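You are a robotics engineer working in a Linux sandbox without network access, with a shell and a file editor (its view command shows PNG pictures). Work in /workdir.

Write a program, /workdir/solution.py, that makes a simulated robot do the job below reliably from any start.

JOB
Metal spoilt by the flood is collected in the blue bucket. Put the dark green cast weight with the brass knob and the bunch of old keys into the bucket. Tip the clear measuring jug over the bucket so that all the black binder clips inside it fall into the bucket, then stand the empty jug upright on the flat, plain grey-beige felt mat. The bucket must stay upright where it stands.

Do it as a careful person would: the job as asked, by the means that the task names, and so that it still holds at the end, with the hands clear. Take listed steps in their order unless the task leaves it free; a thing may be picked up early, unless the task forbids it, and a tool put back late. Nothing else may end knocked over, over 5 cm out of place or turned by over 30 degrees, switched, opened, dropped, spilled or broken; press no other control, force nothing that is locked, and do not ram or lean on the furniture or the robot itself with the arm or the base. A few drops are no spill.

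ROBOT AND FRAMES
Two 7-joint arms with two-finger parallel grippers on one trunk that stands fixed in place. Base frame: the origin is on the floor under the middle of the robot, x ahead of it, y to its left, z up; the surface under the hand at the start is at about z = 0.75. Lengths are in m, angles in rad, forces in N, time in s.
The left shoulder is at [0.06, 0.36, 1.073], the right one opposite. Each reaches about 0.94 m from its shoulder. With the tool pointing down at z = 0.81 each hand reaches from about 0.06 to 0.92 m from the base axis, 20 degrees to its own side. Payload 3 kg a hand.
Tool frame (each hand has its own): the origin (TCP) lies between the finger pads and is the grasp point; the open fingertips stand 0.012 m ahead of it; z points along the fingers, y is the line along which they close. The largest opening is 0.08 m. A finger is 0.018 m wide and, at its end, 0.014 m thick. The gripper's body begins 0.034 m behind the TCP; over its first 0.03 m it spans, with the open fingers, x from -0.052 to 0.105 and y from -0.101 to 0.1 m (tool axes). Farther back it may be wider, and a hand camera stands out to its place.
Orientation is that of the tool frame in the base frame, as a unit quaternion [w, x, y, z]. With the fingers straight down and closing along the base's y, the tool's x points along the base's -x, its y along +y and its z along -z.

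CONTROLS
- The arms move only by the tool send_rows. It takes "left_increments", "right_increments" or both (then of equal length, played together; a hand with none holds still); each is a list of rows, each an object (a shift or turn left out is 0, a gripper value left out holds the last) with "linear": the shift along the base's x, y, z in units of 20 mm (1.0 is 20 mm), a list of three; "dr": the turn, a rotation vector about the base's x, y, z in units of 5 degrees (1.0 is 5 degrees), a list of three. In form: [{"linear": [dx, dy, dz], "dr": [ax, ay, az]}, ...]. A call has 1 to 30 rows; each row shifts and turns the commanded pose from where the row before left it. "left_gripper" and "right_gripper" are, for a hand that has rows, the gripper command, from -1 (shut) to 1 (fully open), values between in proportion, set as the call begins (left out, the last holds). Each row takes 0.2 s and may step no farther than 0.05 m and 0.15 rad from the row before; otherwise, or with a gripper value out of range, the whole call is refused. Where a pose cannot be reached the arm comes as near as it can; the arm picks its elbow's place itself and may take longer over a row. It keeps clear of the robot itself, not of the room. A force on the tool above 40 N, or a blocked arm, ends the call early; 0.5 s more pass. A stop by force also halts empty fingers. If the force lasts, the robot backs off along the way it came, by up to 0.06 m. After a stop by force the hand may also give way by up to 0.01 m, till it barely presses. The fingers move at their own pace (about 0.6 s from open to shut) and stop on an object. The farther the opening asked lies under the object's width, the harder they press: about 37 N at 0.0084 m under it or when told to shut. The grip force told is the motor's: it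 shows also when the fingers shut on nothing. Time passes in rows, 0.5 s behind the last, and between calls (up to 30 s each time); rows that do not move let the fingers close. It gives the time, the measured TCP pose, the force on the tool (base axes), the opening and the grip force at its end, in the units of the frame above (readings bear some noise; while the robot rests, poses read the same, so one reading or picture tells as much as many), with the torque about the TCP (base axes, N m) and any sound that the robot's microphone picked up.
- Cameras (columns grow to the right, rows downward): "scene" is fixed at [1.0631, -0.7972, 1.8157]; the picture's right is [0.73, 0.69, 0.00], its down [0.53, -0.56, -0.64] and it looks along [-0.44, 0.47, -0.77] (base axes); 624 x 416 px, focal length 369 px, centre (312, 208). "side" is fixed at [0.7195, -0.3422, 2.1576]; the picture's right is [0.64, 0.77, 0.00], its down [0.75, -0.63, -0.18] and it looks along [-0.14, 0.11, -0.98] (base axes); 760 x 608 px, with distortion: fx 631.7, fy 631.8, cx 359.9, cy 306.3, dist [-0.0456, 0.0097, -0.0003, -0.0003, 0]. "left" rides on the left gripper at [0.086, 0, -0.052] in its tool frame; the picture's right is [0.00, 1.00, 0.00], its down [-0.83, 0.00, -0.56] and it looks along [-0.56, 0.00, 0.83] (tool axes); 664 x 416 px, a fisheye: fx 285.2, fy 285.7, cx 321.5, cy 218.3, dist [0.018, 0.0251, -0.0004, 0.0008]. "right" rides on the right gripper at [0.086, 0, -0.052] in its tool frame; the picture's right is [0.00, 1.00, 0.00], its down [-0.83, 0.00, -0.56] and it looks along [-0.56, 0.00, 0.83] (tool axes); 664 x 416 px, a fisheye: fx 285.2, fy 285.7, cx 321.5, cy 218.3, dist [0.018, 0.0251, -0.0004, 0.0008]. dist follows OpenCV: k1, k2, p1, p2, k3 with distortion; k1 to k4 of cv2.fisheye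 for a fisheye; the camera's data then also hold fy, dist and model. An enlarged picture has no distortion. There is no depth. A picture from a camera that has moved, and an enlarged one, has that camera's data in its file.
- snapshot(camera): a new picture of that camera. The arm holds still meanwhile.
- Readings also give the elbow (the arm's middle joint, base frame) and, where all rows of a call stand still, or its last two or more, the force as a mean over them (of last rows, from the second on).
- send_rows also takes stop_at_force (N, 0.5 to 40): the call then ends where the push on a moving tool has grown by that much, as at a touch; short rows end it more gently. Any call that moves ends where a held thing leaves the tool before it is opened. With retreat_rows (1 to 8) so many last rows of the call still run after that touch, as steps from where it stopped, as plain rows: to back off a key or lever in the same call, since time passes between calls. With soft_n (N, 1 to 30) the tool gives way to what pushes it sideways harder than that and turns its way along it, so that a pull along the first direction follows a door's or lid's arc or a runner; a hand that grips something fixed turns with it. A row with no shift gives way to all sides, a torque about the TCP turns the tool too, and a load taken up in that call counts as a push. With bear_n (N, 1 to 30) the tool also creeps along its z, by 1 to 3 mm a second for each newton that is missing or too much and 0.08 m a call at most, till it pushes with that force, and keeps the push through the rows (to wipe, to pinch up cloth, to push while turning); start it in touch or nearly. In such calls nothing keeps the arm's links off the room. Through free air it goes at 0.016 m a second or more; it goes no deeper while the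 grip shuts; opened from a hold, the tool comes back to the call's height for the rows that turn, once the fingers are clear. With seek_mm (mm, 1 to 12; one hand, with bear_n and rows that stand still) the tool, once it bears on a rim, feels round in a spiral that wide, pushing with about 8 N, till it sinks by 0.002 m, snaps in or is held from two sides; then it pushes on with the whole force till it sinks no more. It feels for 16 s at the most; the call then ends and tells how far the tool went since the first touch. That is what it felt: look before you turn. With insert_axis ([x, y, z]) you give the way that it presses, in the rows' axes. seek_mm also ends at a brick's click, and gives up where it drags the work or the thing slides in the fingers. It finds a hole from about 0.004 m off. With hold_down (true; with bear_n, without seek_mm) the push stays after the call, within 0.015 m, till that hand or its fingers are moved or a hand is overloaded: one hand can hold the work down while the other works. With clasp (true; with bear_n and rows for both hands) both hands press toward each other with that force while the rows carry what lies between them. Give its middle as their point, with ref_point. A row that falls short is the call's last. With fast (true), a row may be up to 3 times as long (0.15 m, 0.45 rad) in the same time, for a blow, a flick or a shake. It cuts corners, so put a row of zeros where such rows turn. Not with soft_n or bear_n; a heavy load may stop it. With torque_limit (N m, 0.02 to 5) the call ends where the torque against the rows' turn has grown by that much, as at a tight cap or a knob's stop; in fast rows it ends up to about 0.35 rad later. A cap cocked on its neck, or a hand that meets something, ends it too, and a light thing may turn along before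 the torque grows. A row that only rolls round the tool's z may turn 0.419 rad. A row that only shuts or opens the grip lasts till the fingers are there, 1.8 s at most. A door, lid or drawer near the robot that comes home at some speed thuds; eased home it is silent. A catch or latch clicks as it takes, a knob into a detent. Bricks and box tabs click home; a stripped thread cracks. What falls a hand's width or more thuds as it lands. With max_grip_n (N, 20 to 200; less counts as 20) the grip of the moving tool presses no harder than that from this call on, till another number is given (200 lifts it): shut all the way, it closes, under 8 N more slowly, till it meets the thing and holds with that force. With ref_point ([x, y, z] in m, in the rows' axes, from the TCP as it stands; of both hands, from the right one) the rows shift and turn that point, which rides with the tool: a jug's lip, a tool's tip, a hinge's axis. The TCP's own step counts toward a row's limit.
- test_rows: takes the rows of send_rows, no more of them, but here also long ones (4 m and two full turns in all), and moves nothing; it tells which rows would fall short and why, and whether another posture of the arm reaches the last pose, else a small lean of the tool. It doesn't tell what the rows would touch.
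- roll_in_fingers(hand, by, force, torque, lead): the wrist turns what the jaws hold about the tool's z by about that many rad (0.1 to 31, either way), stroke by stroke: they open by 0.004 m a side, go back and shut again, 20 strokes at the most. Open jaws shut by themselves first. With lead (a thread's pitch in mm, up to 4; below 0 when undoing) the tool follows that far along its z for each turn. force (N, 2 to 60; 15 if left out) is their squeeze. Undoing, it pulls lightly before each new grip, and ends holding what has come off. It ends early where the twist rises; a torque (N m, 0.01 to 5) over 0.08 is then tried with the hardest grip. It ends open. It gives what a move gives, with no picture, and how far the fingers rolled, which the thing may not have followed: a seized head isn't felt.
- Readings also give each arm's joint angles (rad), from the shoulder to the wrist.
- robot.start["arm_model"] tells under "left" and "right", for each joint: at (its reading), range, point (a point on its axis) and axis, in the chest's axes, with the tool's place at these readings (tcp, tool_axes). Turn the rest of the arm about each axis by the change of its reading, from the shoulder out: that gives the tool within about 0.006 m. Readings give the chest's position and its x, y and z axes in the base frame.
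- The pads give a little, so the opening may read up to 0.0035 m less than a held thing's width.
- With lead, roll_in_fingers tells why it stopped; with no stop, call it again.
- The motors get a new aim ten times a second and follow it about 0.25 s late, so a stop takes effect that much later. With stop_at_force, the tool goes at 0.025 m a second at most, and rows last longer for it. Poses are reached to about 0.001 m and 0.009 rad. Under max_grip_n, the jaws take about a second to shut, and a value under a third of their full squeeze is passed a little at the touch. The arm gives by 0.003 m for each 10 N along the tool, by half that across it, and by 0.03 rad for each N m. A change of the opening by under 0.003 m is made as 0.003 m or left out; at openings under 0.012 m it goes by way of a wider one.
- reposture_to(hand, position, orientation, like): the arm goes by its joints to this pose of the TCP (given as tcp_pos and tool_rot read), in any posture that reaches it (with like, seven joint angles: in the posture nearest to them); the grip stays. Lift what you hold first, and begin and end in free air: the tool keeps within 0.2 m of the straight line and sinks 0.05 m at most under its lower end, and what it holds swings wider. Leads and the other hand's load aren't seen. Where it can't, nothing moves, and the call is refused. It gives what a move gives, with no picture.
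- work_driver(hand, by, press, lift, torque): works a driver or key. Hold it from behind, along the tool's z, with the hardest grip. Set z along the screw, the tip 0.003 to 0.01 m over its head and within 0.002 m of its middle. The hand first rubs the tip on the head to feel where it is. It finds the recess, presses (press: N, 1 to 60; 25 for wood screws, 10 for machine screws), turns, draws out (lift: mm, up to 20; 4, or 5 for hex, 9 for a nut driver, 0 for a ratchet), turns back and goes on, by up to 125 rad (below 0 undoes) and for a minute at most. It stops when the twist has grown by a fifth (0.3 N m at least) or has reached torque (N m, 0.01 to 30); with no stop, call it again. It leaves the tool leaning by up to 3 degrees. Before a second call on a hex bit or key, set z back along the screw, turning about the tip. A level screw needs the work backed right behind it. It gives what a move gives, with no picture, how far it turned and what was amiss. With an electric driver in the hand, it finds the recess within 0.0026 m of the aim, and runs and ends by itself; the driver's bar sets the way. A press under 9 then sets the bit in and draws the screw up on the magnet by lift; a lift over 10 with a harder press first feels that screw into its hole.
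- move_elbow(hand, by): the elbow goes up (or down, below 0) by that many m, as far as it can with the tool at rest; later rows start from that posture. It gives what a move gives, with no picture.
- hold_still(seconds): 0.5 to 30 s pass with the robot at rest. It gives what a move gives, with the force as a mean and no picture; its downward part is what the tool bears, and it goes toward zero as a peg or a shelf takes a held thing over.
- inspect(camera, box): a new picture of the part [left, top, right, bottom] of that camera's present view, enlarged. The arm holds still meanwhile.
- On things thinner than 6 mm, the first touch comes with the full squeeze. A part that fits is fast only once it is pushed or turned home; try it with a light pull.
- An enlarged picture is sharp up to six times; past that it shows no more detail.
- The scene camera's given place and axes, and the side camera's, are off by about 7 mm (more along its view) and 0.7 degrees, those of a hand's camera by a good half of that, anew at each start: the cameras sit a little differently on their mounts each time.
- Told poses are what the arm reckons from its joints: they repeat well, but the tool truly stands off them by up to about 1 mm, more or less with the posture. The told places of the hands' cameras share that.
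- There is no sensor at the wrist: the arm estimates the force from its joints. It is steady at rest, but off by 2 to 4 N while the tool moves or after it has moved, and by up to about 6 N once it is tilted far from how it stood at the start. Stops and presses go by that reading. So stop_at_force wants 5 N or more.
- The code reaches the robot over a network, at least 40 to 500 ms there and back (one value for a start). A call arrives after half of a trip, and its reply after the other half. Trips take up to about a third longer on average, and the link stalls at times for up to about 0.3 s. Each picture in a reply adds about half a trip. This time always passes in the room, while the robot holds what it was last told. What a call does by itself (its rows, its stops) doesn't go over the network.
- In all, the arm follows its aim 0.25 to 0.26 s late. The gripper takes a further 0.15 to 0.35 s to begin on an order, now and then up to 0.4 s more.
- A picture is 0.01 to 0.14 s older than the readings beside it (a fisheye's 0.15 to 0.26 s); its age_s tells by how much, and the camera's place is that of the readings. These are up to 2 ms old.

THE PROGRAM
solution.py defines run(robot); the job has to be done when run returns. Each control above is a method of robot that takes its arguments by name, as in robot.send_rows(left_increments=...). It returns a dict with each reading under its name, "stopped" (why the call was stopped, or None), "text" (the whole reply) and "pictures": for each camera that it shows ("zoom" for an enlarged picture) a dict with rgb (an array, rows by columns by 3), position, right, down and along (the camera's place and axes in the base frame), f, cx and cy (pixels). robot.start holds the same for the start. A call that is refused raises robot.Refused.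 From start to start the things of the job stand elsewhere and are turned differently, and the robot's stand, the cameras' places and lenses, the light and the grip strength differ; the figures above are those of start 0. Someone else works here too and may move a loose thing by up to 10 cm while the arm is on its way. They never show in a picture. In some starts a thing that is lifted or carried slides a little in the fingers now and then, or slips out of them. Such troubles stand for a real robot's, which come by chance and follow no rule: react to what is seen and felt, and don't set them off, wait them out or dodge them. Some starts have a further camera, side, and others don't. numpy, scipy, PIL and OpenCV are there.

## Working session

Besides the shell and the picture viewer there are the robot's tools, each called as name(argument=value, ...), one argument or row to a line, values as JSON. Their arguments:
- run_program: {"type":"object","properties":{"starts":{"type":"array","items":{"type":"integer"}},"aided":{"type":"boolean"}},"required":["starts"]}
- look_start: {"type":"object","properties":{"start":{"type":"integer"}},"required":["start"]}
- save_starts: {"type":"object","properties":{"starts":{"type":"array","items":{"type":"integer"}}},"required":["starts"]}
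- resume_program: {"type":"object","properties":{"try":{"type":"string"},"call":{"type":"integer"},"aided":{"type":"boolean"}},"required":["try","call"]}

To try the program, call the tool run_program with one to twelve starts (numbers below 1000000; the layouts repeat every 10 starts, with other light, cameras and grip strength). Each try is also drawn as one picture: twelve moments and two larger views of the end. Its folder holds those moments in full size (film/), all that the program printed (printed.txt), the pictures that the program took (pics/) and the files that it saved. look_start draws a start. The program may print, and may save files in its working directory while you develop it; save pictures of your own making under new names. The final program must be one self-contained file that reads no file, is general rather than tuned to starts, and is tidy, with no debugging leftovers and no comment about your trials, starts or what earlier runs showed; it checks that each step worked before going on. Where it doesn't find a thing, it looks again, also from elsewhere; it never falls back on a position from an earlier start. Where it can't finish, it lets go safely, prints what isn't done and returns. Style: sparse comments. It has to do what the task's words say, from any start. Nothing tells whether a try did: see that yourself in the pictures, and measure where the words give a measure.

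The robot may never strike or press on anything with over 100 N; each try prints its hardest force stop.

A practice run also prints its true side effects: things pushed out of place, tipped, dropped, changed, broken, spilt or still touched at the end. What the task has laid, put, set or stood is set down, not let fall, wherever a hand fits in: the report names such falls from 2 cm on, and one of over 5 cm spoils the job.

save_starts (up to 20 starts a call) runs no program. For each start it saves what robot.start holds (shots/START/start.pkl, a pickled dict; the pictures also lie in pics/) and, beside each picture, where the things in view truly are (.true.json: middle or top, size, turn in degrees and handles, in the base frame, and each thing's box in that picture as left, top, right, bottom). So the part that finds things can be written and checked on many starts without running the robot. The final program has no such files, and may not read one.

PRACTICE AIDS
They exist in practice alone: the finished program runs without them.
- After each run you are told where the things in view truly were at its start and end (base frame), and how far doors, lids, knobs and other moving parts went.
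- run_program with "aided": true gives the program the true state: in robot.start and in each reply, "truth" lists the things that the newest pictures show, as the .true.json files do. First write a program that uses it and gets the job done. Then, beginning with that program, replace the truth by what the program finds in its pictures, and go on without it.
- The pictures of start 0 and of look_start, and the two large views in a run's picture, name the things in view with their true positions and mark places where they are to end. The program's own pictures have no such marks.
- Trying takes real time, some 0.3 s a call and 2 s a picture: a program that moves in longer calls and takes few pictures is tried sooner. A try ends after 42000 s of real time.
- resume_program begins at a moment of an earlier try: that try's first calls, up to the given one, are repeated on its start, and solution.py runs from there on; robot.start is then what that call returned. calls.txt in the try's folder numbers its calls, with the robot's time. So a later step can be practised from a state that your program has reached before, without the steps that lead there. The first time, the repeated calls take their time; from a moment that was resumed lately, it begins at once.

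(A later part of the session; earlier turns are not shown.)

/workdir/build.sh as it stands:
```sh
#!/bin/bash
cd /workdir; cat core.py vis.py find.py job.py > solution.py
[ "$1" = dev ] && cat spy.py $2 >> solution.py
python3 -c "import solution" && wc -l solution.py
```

```bash
cd /workdir && ./build.sh && wc -l solution.py && sed -n 1,260p solution.py
```

```text
778 solution.py
778 solution.py
import collections
import contextlib
import itertools

import cv2
import numpy as np
from scipy.spatial.transform import Rotation

TABLE = 0.75
RIM = 1.015
CARRY = RIM + 0.077
JUG_CARRY = RIM + 0.21
BENT_ELBOW = 0.72
EMPTY = 0.0012
GAIN = 4e-4
CAMERA = np.array([0.086, 0, -0.052])
DOWN = np.diag([-1.0, 1.0, -1.0])
UP = np.array([0.0, 0.0, 1.0])
norm = np.linalg.norm

# Spheres (x, y, z, radius) round the gripper's body, in the tool frame.
HAND = np.array(
    [(x, y, z, 0.004) for x, z in ((-0.02, -0.039), (0.02, -0.039), (-0.026, -0.075), (0.026, -0.075))
     for y in np.linspace(-0.099, 0.099, 7)]
    + [(x, y, z, 0.004) for x, z in ((-0.049, -0.05), (-0.049, -0.083), (0.08, -0.04), (0.102, -0.052), (0.095, -0.075))
       for y in (-0.014, 0.014)]
    + [(0, 0, -0.135, 0.06), (0, 0, -0.2, 0.052), (0, 0, -0.24, 0.052)])


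def spin(vector):
    return Rotation.from_rotvec(vector).as_matrix()


def about(axis, degrees):
    return spin(np.radians(degrees) * np.eye(3)['xyz'.index(axis)])


HOOK_PLACE = np.array([-0.071, 0, 0.1325])
HOOK_TURN = about('z', -13) @ about('x', 90) @ DOWN


def turn_between(a, b):
    return Rotation.from_matrix(b @ a.T).as_rotvec()


def at(xy, z):
    return np.array([xy[0], xy[1], z])


def steps(start, poses, step, turn):
    """Evenly spaced poses from start through the given ones."""
    for (p0, r0), (p1, r1) in zip([start, *poses], poses):
        twist = turn_between(r0, r1)
        count = int(max(norm(p1 - p0) / step, norm(twist) / turn)) + 1
        for part in np.arange(1, count + 1) / count:
            yield p0 + part * (p1 - p0), spin(part * twist) @ r0


class Arm:
    def __init__(self, robot, side):
        self.robot, self.side = robot, side
        model, start = robot.start['arm_model'][side], robot.start
        chest, origin = np.array(start['chest axes']), np.array(start['chest position'])
        self.zero, self.limits = np.array(model['at']), np.array(model['range']).T
        self.pivots, self.tip = model['point'] @ chest + origin, model['tcp'] @ chest + origin
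        self.hinges, self.tool = model['axis'] @ chest, (model['tool_axes'] @ chest).T
        self.home = np.array([0.45, 0.5 if side == 'left' else -0.5, 1.25]), DOWN
        self.read(start)

    def read(self, reply):
        w, x, y, z = reply[self.side + '_tool_rot']
        self.rot = Rotation.from_quat([x, y, z, w]).as_matrix()
        self.pos = np.array(reply[self.side + '_tcp_pos'])
        self.joints = np.array(reply[self.side + '_joint angles'])
        self.width = reply[self.side + '_gripper_width']
        self.holds = self.width > EMPTY and reply[self.side + '_finger_force'] > 5
        self.stopped = reply.get('stopped')

    def move(self, *poses, step=0.04, turn=0.12, opening=None, **options):
        """Goes through the poses; tells whether it arrived."""
        path = [(self.pos, self.rot), *steps((self.pos, self.rot), poses, step, turn)]
        rows = [{'linear': ((p1 - p0) / 0.02).tolist(), 'dr': (np.degrees(turn_between(r0, r1)) / 5).tolist()}
                for (p0, r0), (p1, r1) in zip(path, path[1:])] or [{}]
        if opening is not None:
            options[self.side + '_gripper'] = opening / 0.04 - 1
        for first in range(0, len(rows), 30):
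            self.read(self.robot.send_rows(**{self.side + '_increments': rows[first:first + 30]}, **options))
            pos, rot = path[min(first + 30, len(path) - 1)]
            if self.stopped or norm(self.pos - pos) > 0.012 or norm(turn_between(self.rot, rot)) > 0.05:
                return False
        return True

    def go_home(self):
        """Goes up and aside, and brings back an elbow that has wandered."""
        self.move((at(self.pos, max(self.pos[2], CARRY)), self.rot), self.home, opening=0.08)
        if abs(self.joints - self.zero)[[0, 2]].max() > 0.8:
            with contextlib.suppress(self.robot.Refused):
                self.read(self.robot.reposture_to(hand=self.side, position=self.home[0].tolist(),
                                                  orientation=[0, 0, 1, 0], like=self.zero.tolist()))

    def touch_down(self, pos, rot):
        """Lowers the tool until it is stopped twice at one height."""
        for _ in range(5):
            height = self.pos[2]
            if self.move((pos, rot), step=0.012, stop_at_force=5) or height - self.pos[2] < 0.003:
                break

    def view(self):
        return View(self.robot.snapshot(camera=self.side)['pictures'][self.side], self.rot, self.width)

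    def zoom(self, view, point, span):
        if not view.shows(point):
            return view
        middle, half = view.pixels(point), span * view.focal[0] / norm(point - view.eye)
        box = np.clip([*(middle - half), *(middle + half)], 0, view.rgb.shape[1::-1] * 2).astype(int).tolist()
        return View(self.robot.inspect(camera=self.side, box=box)['pictures']['zoom'], self.rot, self.width)

    def chain(self, joints):
        rot, shift, points, axes = np.eye(3), np.zeros(3), [], []
        for point, axis, step in zip(self.pivots, self.hinges, spin(self.hinges * (joints - self.zero)[:, None])):
            points.append(rot @ point + shift)
            axes.append(rot @ axis)
            shift, rot = shift + rot @ (point - step @ point), rot @ step
        return rot @ self.tip + shift, rot @ self.tool, np.array(points), np.array(axes)

    def sweep(self, poses):
        """Spheres that the wrist and forearm pass through on the way; None if it is out of reach."""
        joints, spheres = self.joints, []
        low, high = self.limits[0] + 0.04, self.limits[1] - 0.04
        low[3] = BENT_ELBOW
        for pos, rot in steps((self.pos, self.rot), poses, 0.03, 0.12):
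            for _ in range(15):
                tip, tool, points, axes = self.chain(joints)
                error = np.r_[pos - tip, 0.3 * turn_between(tool, rot)]
                if norm(error) < (0.002 if spheres else 0.015):
                    break
                lever = np.r_[np.cross(axes, tip - points).T, 0.3 * axes.T]
                joints = joints + lever.T @ np.linalg.solve(lever @ lever.T + 2e-4 * np.eye(6), error)
                joints = np.clip(joints, low, high)
            else:
                return None
            inward = axes[5] * (1 if self.side == 'right' else -1)
            back = axes[4] * np.sign(axes[4] @ (points[3] - points[5]))
            spheres += [(*points[5] + a * inward + b * back, r) for a, b, r in (
                (0, 0, 0.055), (0.045, 0, 0.06), (0.085, 0, 0.058), (0.085, 0.07, 0.042),
                (0.075, 0.14, 0.042), (0.02, 0.22, 0.068), (0, 0.3, 0.065))]
        return np.array(spheres)


class Bench:
    """What the arms have to keep clear of: the top, the bucket and the books along the back."""

    def __init__(self, bucket=(9.0, 9.0), back=0.85):
        self.bucket, self.back = np.array(bucket), back

    def outward(self, point, radius):
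        """The level shift that takes a point to at least that far from the bucket's axis."""
        off = point[:2] - self.bucket
        return at(off * max(0, radius / norm(off) - 1), 0)

    def gap(self, spheres, inside=False):
        x, z = spheres[:, 0], spheres[:, 2]
        off = norm(spheres[:, :2] - self.bucket, axis=1)
        beyond = off - np.interp(z, (TABLE, RIM), (0.100, 0.127) if inside else (0.103, 0.131))
        wall = np.hypot(beyond if inside else np.maximum(beyond, 0), np.maximum(z - RIM, 0))
        handle = np.hypot(off - 0.141, z - RIM + 0.019) - 0.019
        books = np.hypot(np.maximum(self.back - x, 0), np.maximum(z - 1.0, 0))
        return (np.min([wall, handle, books, z - TABLE + 0.004], axis=0) - spheres[:, 3]).min()

    def hand_gap(self, poses, inside=False):
        return self.gap(np.vstack([np.c_[pos + HAND[:, :3] @ rot.T, HAND[:, 3]] for pos, rot in poses]), inside)

    def allows(self, arm, poses, margin=0.012, inside=False):
        if self.hand_gap(poses[-1:], inside) < margin:
            return False
        if self.hand_gap(steps(poses[0], poses, 0.02, 0.1), inside) < margin:
            return False
        spheres = arm.sweep(poses)
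        return spheres is not None and self.gap(spheres, inside) > margin

    def route(self, arm, poses, margin):
        """The poses, or a detour to them, if the way is free."""
        return next((path for path in (poses, [arm.home, *poses]) if self.allows(arm, path, margin)), None)


class View:
    """A hand camera's picture with its place and lens."""

    def __init__(self, picture, tool, opening=0.08):
        self.rgb, self.eye = np.asarray(picture['rgb']), np.array(picture['position'])
        self.tool, self.opening = tool, opening
        self.focal = np.array([picture['f'], picture.get('fy', picture['f'])])
        self.centre = np.array([picture['cx'], picture['cy']])
        self.bend = picture['dist'] if picture.get('model') == 'fisheye' else None
        left, _, right = np.linalg.svd([picture['right'], picture['down'], picture['along']])
        self.axes = left @ right

    def pixels(self, points):
        local = (points - self.eye) @ self.axes.T
        off = norm(local[..., :2], axis=-1, keepdims=True) + 1e-12
        angle = np.minimum(np.arctan2(off, local[..., 2:]), 1.5)
        spread = np.tan(angle) if self.bend is None else angle * np.polyval([*self.bend[::-1], 1], angle ** 2)
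        return local[..., :2] / off * spread * self.focal + self.centre

    def shows(self, points):
        """Which points lie inside the picture and are not behind the fingers."""
        pixels, rays = self.pixels(points), points - self.eye
        inside = ((pixels > 2) & (pixels < np.array(self.rgb.shape[1::-1]) - 3)).all(axis=-1)
        x, y, z = np.moveaxis(rays @ self.tool, -1, 0)
        fingers = (x + 1.1 * z < 0) & (0.077 * abs(y) < -x * (self.opening / 2 + 0.035))
        return inside & (rays @ self.axes[2] > 0.45 * norm(rays, axis=-1)) & ~fingers & (x + 3 * z > 0)


class Plan:
    """A picture redrawn as seen from straight above on a level plane: rows along x, columns along y."""

    def __init__(self, view, centre, half, res):
        self.res, self.z = res, centre[2]
        self.xy = lattice(half, res) + centre[:2]
        points = np.dstack([self.xy, np.full(self.xy.shape[:2], self.z)])
        pixels = view.pixels(points).astype(np.float32)
        blur = max(0.7, 0.5 * res * view.focal[0] / norm(centre - view.eye))
        smooth = cv2.GaussianBlur(view.rgb.astype(np.float32), (0, 0), blur)
        self.seen = view.shows(points)
        self.log = np.log(cv2.remap(smooth, pixels[..., 0], pixels[..., 1], cv2.INTER_LINEAR) + 6)
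        red, yellow = self.log[..., 0] - self.log[..., 1], self.log[..., 1] - self.log[..., 2]
        self.blue = ramp(-red - yellow, 0.3, 0.7)
        sample = self.seen & (red > max(0.07, 0.5 * np.percentile(red * self.seen, 90)))
        wood = [np.median(c[sample]) if sample.sum() > 50 else usual
                for c, usual in ((red, 0.3), (yellow, 0.3), (self.log[..., 1], 4.5))]
        self.red = (red - wood[0]) * max(1, 0.28 / wood[0])
        self.yellow, self.light = yellow - wood[1], self.log[..., 1] - wood[2]
        self.other = ramp(-self.red, 0.08, 0.24)

    def peak(self, score):
        """The best score, and its place to a part of a cell."""
        i, j = np.unravel_index(np.argmax(score[1:-1, 1:-1]), np.subtract(score.shape, 2))
        shift = [(c - a) / max(4 * b - 2 * a - 2 * c, 1e-9) for a, b, c in (score[i:i + 3, j + 1], score[i + 1, j:j + 3])]
        return score[i + 1, j + 1], at(self.xy[i + 1, j + 1] + np.clip(shift, -0.5, 0.5) * self.res, self.z)

    def match(self, feature, pattern, half, yaws=(0,), where=True):
        """Best (score, point, yaw) of a pattern(u, v), a zero-mean kernel, over places and turns."""
        found = []
        for yaw in yaws:
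            u, v = np.moveaxis(lattice(half, self.res) @ about('z', yaw)[:2, :2], -1, 0)
            layers = zip(np.moveaxis(np.atleast_3d(feature), -1, 0), np.moveaxis(np.atleast_3d(pattern(u, v)), -1, 0))
            score = sum(cv2.filter2D(layer.astype(np.float32), -1, kernel.astype(np.float32)) for layer, kernel in layers)
            found.append((*self.peak(score * where * self.seen), yaw))
        return max(found, key=lambda f: f[0])


def lattice(half, res):
    line = np.arange(-round(half / res), round(half / res) + 1) * res
    return np.dstack(np.meshgrid(line, line, indexing='ij'))


def ramp(value, low, high):
    return np.clip((value - low) / (high - low), 0, 1)
```

```bash
cd /workdir && sed -n 260,520p solution.py
```

```text
Seen = collections.namedtuple('Seen', 'point yaw score upright clutter back', defaults=(True, None, None))


def contrast(gap, inner, outer):
    """Kernel: the mean just inside an outline minus the mean just outside it."""
    inside, around = (gap < 0) & (gap > -inner), (gap >= 0) & (gap < outer)
    return inside / inside.sum() - around / around.sum()


def slab(u, v, length, width):
    return np.maximum(abs(u) - length / 2, abs(v) - width / 2)


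def directions(image, floor):
    """Edge directions as doubled angles, fading out for slopes under floor."""
    dx, dy = np.gradient(np.atleast_3d(image), axis=(0, 1))
    xx, yy, xy = (dx * dx).sum(2), (dy * dy).sum(2), (dx * dy).sum(2)
    return np.dstack([xx - yy, 2 * xy]) / (xx + yy + floor ** 2)[..., None]


def outline(gap):
    """Kernel: how well edges run along an outline."""
    near = np.exp(-(gap / 0.0025) ** 2)
    return directions(gap, 1e-6) * near[..., None] / near.sum()


def keys_pattern(u, v):
    gaps = []
    for angle in np.radians([-31, 0, 31]):
        along = (u + 0.022) * np.cos(angle) + v * np.sin(angle)
        across = v * np.cos(angle) - (u + 0.022) * np.sin(angle)
        gaps += [slab(along - 0.0175, across, 0.022, 0.022), slab(along - 0.042, across, 0.028, 0.008)]
    return contrast(np.min(gaps, axis=0), 1, 0.009)


def jug_pattern(u, v):
    spout = 0.013 * np.maximum(0, 1 - abs(np.arctan2(v, u)) / 0.6)
    return outline(np.minimum(np.hypot(u, v) - 0.059 - spout, slab(u + 0.078, v, 0.044, 0.019)))


def bare(plan, radius):
    """The share of bare wood round each cell, leaving the bucket aside."""
    size = (int(2 * radius / plan.res) | 1,) * 2
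    counted = plan.seen * (1 - plan.blue)
    return cv2.blur((1 - plan.other) * counted, size) / (cv2.blur(counted, size) + 0.02)


def find_bucket(view, near, reach):
    plan = Plan(view, at(near, RIM - 0.003), reach + 0.16, 0.002 + reach / 200)
    blue = np.where(plan.seen, plan.blue, 0.5)
    score, point, _ = plan.match(blue, lambda u, v: contrast(np.hypot(u, v) - 0.137, 0.008, 0.008), 0.15)
    return Seen(point, 0, score) if score > 0.3 else None


def green_blocks(plan):
    """Outlines of dark green things of about the weight's size that lie on the bare top, each with a score."""
    surround, size = bare(plan, 0.075), int(0.012 / plan.res) | 1
    whole = cv2.erode(plan.seen.astype(np.uint8), np.ones((5, 5)), borderValue=0)
    for level in (-0.16, -0.25, -0.34):
        dark = (plan.red < level) & (plan.blue < 0.5) & (plan.light < 0.3) & plan.seen
        dark = cv2.morphologyEx(dark.astype(np.uint8), cv2.MORPH_OPEN, np.ones((size, size)))
        for border in cv2.findContours(dark, cv2.RETR_EXTERNAL, cv2.CHAIN_APPROX_NONE)[0]:
            (j, i), sides, _ = cv2.minAreaRect(border)
            short, long = np.sort(sides) * plan.res
            cells = tuple(border[:, 0, ::-1].T)
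            if 0.022 < short < 0.085 and 0.045 < long < 0.13 and whole[cells].all():
                inside = cv2.fillPoly(np.zeros_like(dark), [cv2.convexHull(border)], 1) > 0
                green = ramp(-np.percentile(plan.red[inside], 25), 0.26, 0.38)
                filled = cv2.contourArea(border) / np.prod(sides)
                yield surround[int(i), int(j)] * ramp(filled, 0.4, 0.8) * green + 0.3 * level, plan.xy[cells]


def find_weight(view, near, reach):
    plan = Plan(view, at(near, TABLE + 0.024), reach + 0.07, 0.0005 + reach / 200)
    score, body = max(green_blocks(plan), key=lambda block: block[0], default=(0, None))
    if score < 0.28:
        return None
    middle = (body.min(0) + body.max(0)) / 2
    top = Plan(view, at(middle, TABLE + 0.05), 0.035, 0.0005)
    gleam = top.other * ramp(top.log[..., 0] - np.median(top.log[..., 0][top.other > 0.5]), 0.5, 0.9)
    brass = np.maximum(ramp(top.yellow, -0.1, 0.25), gleam)
    knob, point, _ = top.match(brass, lambda u, v: contrast(np.hypot(u, v) - 0.012, 1, 0.005), 0.018,
                               where=norm(top.xy - middle, axis=2) < 0.01)
    stem = plan.xy[(plan.yellow > 0.3) & (plan.red < 0.15) & (norm(plan.xy - middle, axis=2) < 0.045)]
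    centre, sides, angle = cv2.minAreaRect(np.vstack([body, stem]).astype(np.float32) * 1000)
    yaw = angle + 90 * (sides[0] < sides[1])
    return Seen(point, yaw, knob) if knob > 0.55 else Seen(at(np.array(centre) / 1000, plan.z), yaw, score, False)


def find_keys(view, near, reach):
    plan = Plan(view, at(near, TABLE + 0.004), reach + 0.06, 0.0008 + reach / 300)
    size = int(0.035 / plan.res) | 1
    bucket = cv2.dilate(cv2.morphologyEx(plan.blue, cv2.MORPH_OPEN, np.ones((size, size))), np.ones((3, 3)))
    metal = np.maximum(plan.other, ramp(plan.yellow, 0.15, 0.4)) * (1 - bucket)
    score, point, yaw = plan.match(metal, keys_pattern, 0.055, range(0, 360, 10), bare(plan, 0.07) > 0.55)
    score, point, yaw = plan.match(metal, keys_pattern, 0.055, yaw + np.arange(-6, 7, 2), norm(plan.xy - point[:2], axis=2) < 0.01)
    clutter = plan.xy[(metal > 0.5) & plan.seen] - point[:2]
    return Seen(point, yaw, score, clutter=clutter) if score > (0.65 if view.bend is None else 0.45) else None


def find_jug(view, near, reach, foot=TABLE):
    plan = Plan(view, at(near, foot + 0.143), reach + 0.11, 0.0008 + reach / 300)
    edges = directions(np.dstack([2 * plan.red, plan.light]), 8 * plan.res) * plan.seen[..., None]
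    score, point, yaw = plan.match(edges, jug_pattern, 0.105, range(0, 360, 10), norm(plan.xy - near[:2], axis=2) < reach)
    score, point, yaw = plan.match(edges, jug_pattern, 0.105, yaw + np.arange(-6, 7, 1.5), norm(plan.xy - point[:2], axis=2) < 0.01)
    return Seen(point, yaw, score) if score > 0.36 else None


def find_mat(view, near, reach):
    plan = Plan(view, at(near, TABLE + 0.005), reach + 0.15, 0.003)
    felt = plan.other * (1 - plan.blue) * ramp(plan.light, 0.1, 0.3) * ramp(plan.yellow, -0.32, -0.22)
    score, point, yaw = plan.match(np.where(plan.seen, felt, 0.3), lambda u, v: contrast(slab(u, v, 0.2, 0.17), 1, 0.015),
                                   0.155, range(0, 180, 6))
    return Seen(point, yaw, score) if score > 0.55 else None


def find_jug_floor(view, foot):
    plan = Plan(view, foot + 0.002 * UP, 0.09, 0.0015)
    edges = directions(np.dstack([2 * plan.red, plan.light]), 0.015) * plan.seen[..., None]
    score, point, _ = plan.match(edges, lambda u, v: outline(np.hypot(u, v) - 0.048), 0.055)
    return Seen(point, 0, score)


def find_back(view, near):
    """Where the bare top ends behind a place."""
    plan = Plan(view, at(near, TABLE), 0.3, 0.004)
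    clutter = np.where(plan.seen, plan.other * (1 - plan.blue), 1) > 0.5
    clutter = cv2.morphologyEx(clutter.astype(np.uint8), cv2.MORPH_OPEN, np.ones((19, 19)))
    x = np.where((clutter > 0) & (plan.xy[..., 0] > near[0]), plan.xy[..., 0], near[0] + 0.3).min(axis=0)
    return np.percentile(x[abs(plan.xy[0, :, 1] - near[1]) < 0.12], 20)


def dark_area(view, centre, radius):
    """Area of black things on a level disc."""
    plan = Plan(view, centre, radius, 0.001)
    grey = abs(plan.log[..., 0] - plan.log[..., 2]) < 0.28
    inside = norm(plan.xy - centre[:2], axis=2) < radius
    white = np.percentile(np.log(view.rgb[..., 1] + 6.0), 97)
    return np.sum(grey & inside & (plan.log[..., 1] < white - 0.9)) * plan.res ** 2


def bucket_contents(view, bucket):
    """Area of the outlines seen on the bucket's floor; it grows with each thing put in."""
    plan = Plan(view, at(bucket, TABLE + 0.015), 0.115, 0.001)
    slope = norm(np.gradient(cv2.blur(plan.log, (2, 2)), axis=(0, 1)), axis=0).max(axis=2)
    return np.sum((slope > 0.14) & (norm(plan.xy - bucket, axis=2) < 0.115)) * plan.res ** 2


Grip = collections.namedtuple('Grip', 'cost yaw height opening least most')
STEPS = {'weight': 'putting the weight into the bucket', 'keys': 'putting the keys into the bucket',
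         'clips': 'tipping the clips into the bucket', 'jug': 'standing the empty jug on the mat'}


def yaw_of(rot):
    return np.degrees(np.arctan2(-rot[0, 1], rot[1, 1]))


def leaning(yaw, leans):
    """The tool pointing down at that yaw, then leant ever more to all sides."""
    upright = about('z', yaw) @ DOWN
    yield upright
    for lean, way in itertools.product(leans, range(0, 360, 45)):
        yield about('z', way) @ about('y', lean) @ about('z', -way) @ upright


def cancel_mount_error(sightings):
    """Where a thing truly is, from its apparent places under different turns of the hand."""
    rows, places = [], []
    for view, point in sightings:
        ray = point - view.eye
        rows.append(np.c_[np.eye(2), (np.eye(3) - np.outer(ray / ray[2], UP))[:2] @ view.tool])
        places.append(point[:2])
    small = np.c_[np.zeros((3, 2)), 0.08 * np.eye(3)]
    fit = np.linalg.lstsq(np.vstack([*rows, small]), np.r_[np.ravel(places), 0, 0, 0], rcond=None)[0]
    return fit[:2], norm(fit[2:])


class Job:
    def __init__(self, robot):
        self.robot, self.bench = robot, Bench()
        self.left, self.right = Arm(robot, 'left'), Arm(robot, 'right')
        self.done, self.last_pick, self.jug_foot = {}, None, None

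    def look(self, arm, point, yaw=0, distance=0.3):
        """A picture from above a point, with nothing in the line of sight."""
        for rot in leaning(yaw, (12, 24, 36)):
            pos = point - rot @ [0.03, 0, distance]
            sight = np.c_[np.linspace(pos + rot @ CAMERA, point, 12)[:-2], np.full(10, 0.025)]
            in_bucket = norm(point[:2] - self.bench.bucket) < 0.05
            if Bench(self.bench.bucket, 9).gap(sight, in_bucket) > 0 and (path := self.bench.route(arm, [(pos, rot)], 0.04)):
                arm.move(*path, opening=0.08)
                break
        return arm.view()

    def search(self, arm, find, spots):
        """Looks from one spot after another and measures the first thing that stands a closer look."""
        for spot in spots:
            arm.go_home()
            view = self.look(arm, at(spot, TABLE), distance=0.42)
            seen = find(view, np.add(spot, (0.16, 0)), 0.35)
            for _ in range(2):
                if seen and norm(seen.point[:2] - self.bench.bucket) > 0.1:
                    seen, steady = self.measure(arm, find, seen)
                    if steady:
                        return seen
        return None

    def measure(self, arm, find, seen):
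        sightings = []
        for yaw in (-90 if arm is self.left else 80, 0):
            wide = self.look(arm, seen.point, yaw)
            seen = find(wide, seen.point, 0.11)
            if seen is None or norm(seen.point[:2] - self.bench.bucket) < 0.1:
                return None, False
            view = arm.zoom(wide, seen.point, 0.125 if find is find_jug else 0.085)
            seen = find(view, seen.point, 0.015)
            if seen is None:
                return None, False
            sightings.append((view, seen.point))
        place, error = cancel_mount_error(sightings)
        return seen._replace(point=at(place, seen.point[2]), back=find_back(wide, place)), error < 0.016

    def find_bucket(self):
        views = (View(self.robot.start['pictures'][arm.side], arm.rot) for arm in (self.left, self.right))
        found = [find_bucket(view, (0.62, 0), 0.35) for view in views]
        for x, y in ((0.45, 0.15), (0.45, 0.45), (0.3, 0.0), (0.6, 0.1)):
            if any(found):
                self.bench.bucket = max(filter(None, found), key=lambda seen: seen.score).point[:2]
                return True
            self.left.move((np.array([x, y, 1.25]), DOWN))
            found = [find_bucket(self.left.view(), (x + 0.15, y - 0.1), 0.35)]
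        return False

    def bucket_moved(self, view):
        seen = find_bucket(view, self.bench.bucket, 0.11)
        moved = seen is not None and norm(seen.point[:2] - self.bench.bucket) > 0.02
        if moved:
            self.bench.bucket = seen.point[:2]
        return moved

    def look_in_bucket(self):
        for _ in range(2):
            view = self.look(self.left, at(self.bench.bucket, RIM), distance=0.19)
            if not self.bucket_moved(view):
                break
        if seen := find_bucket(view, self.bench.bucket, 0.02):
            self.bench.bucket = seen.point[:2]
        floor = at(self.bench.bucket, TABLE)
        return bucket_contents(self.left.zoom(view, floor, 0.135), self.bench.bucket)

    def collect(self, find, grips):
        """Puts one thing into the bucket, and fetches it again wherever it falls."""
        before, last, failed = self.look_in_bucket(), [], []
        for _ in range(12):
            ring = [self.bench.bucket + 0.27 * about('z', way)[:2, 0] for way in (90, 140, 45, 180)]
            seen = self.search(self.left, find, [*last, (0.43, 0.42), *ring, (0.55, 0.7), (0.7, 0.45), (0.3, 0.5)])
            if seen is None:
                break
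            last = [seen.point[:2] - (0.08, 0)]
            if self.pick(find, seen, grips(seen), failed):
```

```bash
cd /workdir && sed -n 520,900p solution.py
```

```text
            if self.pick(find, seen, grips(seen), failed):
                delivered = self.deliver()
                contents = self.look_in_bucket()
                if delivered and contents > before + GAIN:
                    return True
        return self.look_in_bucket() > before + GAIN

    def ways_to(self, bench, pos, rot, margin):
        """The ways in to a grip and out to beside the rim. The rim is crossed where a fallen thing stays in reach."""
        near = pos - 0.06 * rot[:, 2]
        clear = near + bench.outward(near, 0.235)
        way_in = [(clear + 0.1 * UP, rot), (clear, rot), (near, rot), (pos, rot)]
        if bench.hand_gap(way_in) < margin:
            return None
        own = np.degrees(np.arctan2(*(clear[:2] - bench.bucket)[::-1]))
        for way, radius in ((np.clip(own % 360, 105, 125), 0.25), (own, 0.25), (own, 0.3)):
            gate = at(bench.bucket + radius * about('z', way)[:2, 0], CARRY), about('z', yaw_of(rot)) @ DOWN
            if path := bench.route(self.left, [*way_in, (near, rot), (clear, rot), gate], margin):
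                return path[:-3], path[-3:]
        return None

    def plan_pick(self, seen, grips, failed):
        """The easiest grip there is room for; close by the bucket, one on the thing's outer part."""
        bench, choices = Bench(self.bench.bucket, seen.back), []
        for grip, lean in itertools.product(grips, range(-60, 61, 6)):
            rot = about('z', grip.yaw) @ about('y', lean) @ DOWN
            cost = grip.cost + 2 * abs(lean) + 0.15 * abs(yaw_of(rot))
            choices.append((cost + sum(80 for other in failed if norm(turn_between(rot, other)) < 0.3), grip, rot))
        choices.sort(key=lambda choice: choice[0])
        for shift, margin in ((0, 0.02), (0, 0.007), (0.01, 0.005), (0.02, 0.005), (0.03, 0.005)):
            point = seen.point + bench.outward(seen.point, norm(seen.point[:2] - bench.bucket) + shift)
            for _, grip, rot in choices:
                tips_down = TABLE - 0.0005 - 0.012 * rot[2, 2] + 0.009 * abs(rot[2, 0])
                if ways := self.ways_to(bench, at(point, max(grip.height, tips_down)), rot, margin):
                    return *ways, grip, shift > 0
        return None

    def pick(self, find, seen, grips, failed):
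        """Takes the thing and lifts it to beside the bucket's rim; tells whether it was taken."""
        arm, plan = self.left, self.plan_pick(seen, grips, failed)
        if plan is None:
            return False
        way_in, way_out, grip, drag = plan
        self.last_pick, taken = [way_in[-1], *way_out], False
        if arm.move(*way_in[:-1], opening=grip.opening) and still_there(arm.view(), find, seen):
            pos, rot = way_in[-1]
            if arm.move((pos - 0.01 * rot[:, 2], rot), step=0.015, stop_at_force=8):
                arm.move((pos, rot), step=0.0006, stop_at_force=6)
            arm.move(opening=0)
            taken = not drag and grip.least < arm.width < grip.most
            if drag and arm.holds:
                arm.move((at(way_out[1][0], arm.pos[2] + 0.002), arm.rot), step=0.012)
                way_out = way_out[1:]
            elif not taken:
                failed.append(arm.rot)
            if not taken:
                arm.move(opening=grip.opening)
        for pose in way_out:
            arm.move(pose) or arm.move(pose)
        return taken

    def plan_lowering(self):
        """Poses over the bucket and as deep in it as the hand and wrist have room."""
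        arm, best = self.left, None
        held = yaw_of(arm.rot)
        for rot in itertools.chain(*zip(leaning(held, (8, 16, 24)), leaning(held / 2, (8, 16, 24)))):
            middle = self.bench.bucket + 0.06 * rot[:2, 2]
            top = at(middle, CARRY), rot
            if arm.sweep([top]) is None:
                continue
            depths = np.arange(TABLE + 0.06, CARRY, 0.01)
            z = next((z for z in depths if self.bench.allows(arm, [top, (at(middle, z), rot)], 0.011, True)), CARRY)
            if best is None or z < best[1][0][2]:
                best = top, (at(middle, z), rot)
            if z < 0.92:
                break
        return best

    def deliver(self):
        """Lowers the held thing into the bucket; tells whether it left the fingers inside the rim."""
        arm = self.left
        for _ in range(2):
            plan = self.plan_lowering()
            if not arm.holds or plan is None or not arm.move(plan[0]):
                break
            if not self.bucket_moved(arm.view()):
                arm.move(plan[1], stop_at_force=10)
                break
        inside = norm(arm.pos[:2] - self.bench.bucket) < 0.1
        if arm.holds and not inside:
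            self.put_back()
        arm.move(opening=0.08)
        arm.move((at(arm.pos, CARRY), arm.rot))
        return inside

    def put_back(self):
        arm, (grip, *way_out) = self.left, self.last_pick
        arm.move((at(arm.pos, CARRY), arm.rot), *way_out[::-1])
        arm.touch_down(*grip)
        arm.move(opening=0.08)
        arm.move(*way_out)

    def hook_jug(self, jug):
        """Takes the jug with one finger through its handle and lifts it above the bucket's rim."""
        arm, heading = self.right, about('z', jug.yaw)
        pos, rot = self.jug_foot + heading @ HOOK_PLACE, heading @ HOOK_TURN
        entry = pos - 0.005 * heading[:, 0]
        near = entry - 0.06 * rot[:, 2]
        clear = pos + 0.015 * UP + self.bench.outward(jug.point, 0.245)
        way_in = [(near + 0.16 * UP, rot), (near, rot)]
        way_out = [(pos + 0.015 * UP, rot), (clear, rot), (at(clear, JUG_CARRY), rot)]
        path = self.bench.route(arm, [*way_in, (pos, rot), *way_out], 0.01)
        if path is None:
            return False
        if arm.move(*path[:-4], opening=0.04):
            floor = find_jug_floor(arm.view(), self.jug_foot)
            if norm(floor.point[:2] - jug.point[:2]) < 0.025 and arm.move((entry, rot), (pos, rot), step=0.015):
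                arm.move(opening=0)
                if 0.007 < arm.width < 0.0125:
                    arm.move(*way_out)
                    return arm.holds
                arm.move(opening=0.04)
        arm.move((entry, rot), *way_in[::-1], step=0.025)
        return False

    def plan_pour(self):
        """The hand rolls on the spot over the bucket, so the lip stays inside the rim even if the jug swings."""
        arm, bucket = self.right, self.bench.bucket
        bearing = np.degrees(np.arctan2(*(bucket - arm.pivots[0, :2])[::-1]))
        for tilt, short, first, last in itertools.product((135, 125, 115), (0.02, 0.04), (45, 60, 75), (25, 10, 40)):
            path = []
            for roll in np.linspace(0, tilt, 10):
                rot = level_tool(bearing + np.interp(roll, (0, 105), (first, last))) @ about('z', roll)
                path.append((at(bucket, np.interp(roll, (0, 75), (JUG_CARRY, 1.175))) - short * rot[:, 2], rot))
            if self.bench.allows(arm, path, 0.02):
                return path
        return None

    def pour(self):
        arm, path = self.right, None
        for _ in range(3):
            path = self.plan_pour()
            if path is None or not arm.move(path[0]):
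                return False
            if not self.bucket_moved(self.left.view()):
                break
        arm.move(*path[1:7])
        arm.move(*path[7:], turn=0.07)
        pos, rot = path[-1]
        tipped = arm.move(*[(pos + 0.012 * UP, rot), (pos, rot)] * 3)
        arm.move(*path[-2::-1])
        return tipped and arm.holds

    def stand_jug(self, place):
        """Sets the jug down by touch; where it meets the top early it has swung, and the hand rolls it upright."""
        arm = self.right
        for yaw in (-20, 0, -40, 20, -60):
            heading = about('z', yaw)
            pos, level = place + heading @ HOOK_PLACE, heading @ HOOK_TURN
            path = [(at(pos, JUG_CARRY), level), (pos + 0.06 * UP, level)]
            if self.bench.allows(arm, [*path, (pos, level), (pos - 0.07 * level[:, 2], level)], 0.02):
                break
        arm.move(*path)
        swing = 0
        for _ in range(7):
            rot = level @ about('z', -swing)
            arm.touch_down(pos - 0.04 * UP, rot)
            early = arm.pos[2] - pos[2] + 0.012 * (1 - np.cos(np.radians(swing)))
            if early < 0.005 or swing >= 70:
                break
            swing = min(70, swing + early / 0.002)
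            arm.move((arm.pos + 0.012 * UP, rot), (arm.pos + 0.012 * UP, level @ about('z', -swing)))
        arm.move(opening=0.035)
        near = arm.pos - 0.07 * arm.rot[:, 2]
        arm.move((near, arm.rot), step=0.02)
        arm.move((near + 0.2 * UP, level))

    def empty_jug(self):
        """Pours the jug out and stands it on the mat, until a look at it shows both."""
        arm, poured, hint = self.right, False, []
        spots = [(0.45, -0.4), (0.45, -0.15), (0.5, -0.7), (0.65, -0.35)]
        before = self.look_in_bucket()
        self.look(self.left, at(self.bench.bucket + (-0.06, 0.35), RIM), distance=0.33)
        for tries_left in range(7, -1, -1):
            arm.go_home()
            views = (self.look(arm, at(spot, TABLE), distance=0.42) for spot in spots)
            mat = next(filter(None, (find_mat(view, (0.6, -0.45), 0.35) for view in views)), None)
            jug = self.search(arm, find_jug, hint + spots)
            if jug is None:
                break
            inset = -1 if mat is None else -slab(*((jug.point - mat.point) @ about('z', mat.yaw))[:2], 0.2, 0.17)
            self.jug_foot = at(jug.point, TABLE + 0.005 * (inset > 0))
            empty = dark_area(arm.view(), self.jug_foot + 0.012 * UP, 0.04) < 2e-4 and poured
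            self.done['jug'] = empty and inset > 0.055
            if self.done['jug'] or (empty and mat is None) or not tries_left:
                arm.go_home()
                self.done['clips'] = empty and self.look_in_bucket() > before + GAIN
                break
            if self.hook_jug(jug):
                poured = empty or self.pour()
                place = mat.point if mat else self.jug_foot
                hint = [place[:2] - (0.08, 0)]
                if arm.holds:
                    self.stand_jug(place)

    def work(self):
        if self.find_bucket():
            self.right.go_home()
            self.done['weight'] = self.collect(find_weight, weight_grips)
            self.done['keys'] = self.collect(find_keys, keys_grips)
            self.empty_jug()

    def withdraw(self):
        """Sets down whatever is still held, and takes both hands clear."""
        if self.right.holds:
            self.stand_jug(self.jug_foot)
        if self.left.holds:
            self.put_back()
        self.left.go_home()
        self.right.go_home()


def level_tool(bearing):
    return about('z', bearing - 90) @ about('x', 90) @ DOWN


def still_there(view, find, seen):
    if again := find(view, seen.point, 0.04):
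        return norm(again.point[:2] - seen.point[:2]) < 0.025
    plan = Plan(view, seen.point, 0.06, 0.002)
    return np.maximum(plan.other, ramp(plan.yellow, 0.15, 0.4))[norm(plan.xy - seen.point[:2], axis=2) < 0.01].mean() > 0.4


def weight_grips(seen):
    if seen.upright:
        return [Grip(0, yaw, TABLE + 0.046, 0.06, 0.022, 0.026) for yaw in range(-165, 100, 15)]
    return [Grip(3 * abs(skew), seen.yaw + skew + flip, TABLE + 0.028, 0.08, 0.02, 0.075)
            for skew in (0, -12, 12, -24, 24) for flip in (0, 180)]


def keys_grips(seen):
    """Across the heads if possible, and with the fingertips coming down on bare wood."""
    for skew, cost in {0: 0, 12: 25, -12: 25, 90: 70, 30: 110, -30: 110, 70: 110, -70: 110, 50: 150, -50: 150}.items():
        opening = 0.066 if abs(skew) < 20 else 0.08
        along, across = abs(seen.clutter @ about('z', seen.yaw + skew)[:2, :2]).T
        cost += min(200, 2 * np.sum((along < 0.012) & (abs(across - opening / 2 - 0.007) < 0.01)))
        for flip in (0, 180):
            yield Grip(cost, seen.yaw + skew + flip, TABLE, opening, 0.015, 0.076)


def run(robot):
    job = Job(robot)
    for part in (job.work, job.withdraw):
        try:
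            part()
        except robot.Refused as refusal:
            print('The robot refused a call:', refusal)
    undone = [text for name, text in STEPS.items() if not job.done.get(name)]
    print('Not done: ' + '; '.join(undone) + '.' if undone else 'Done.')
```

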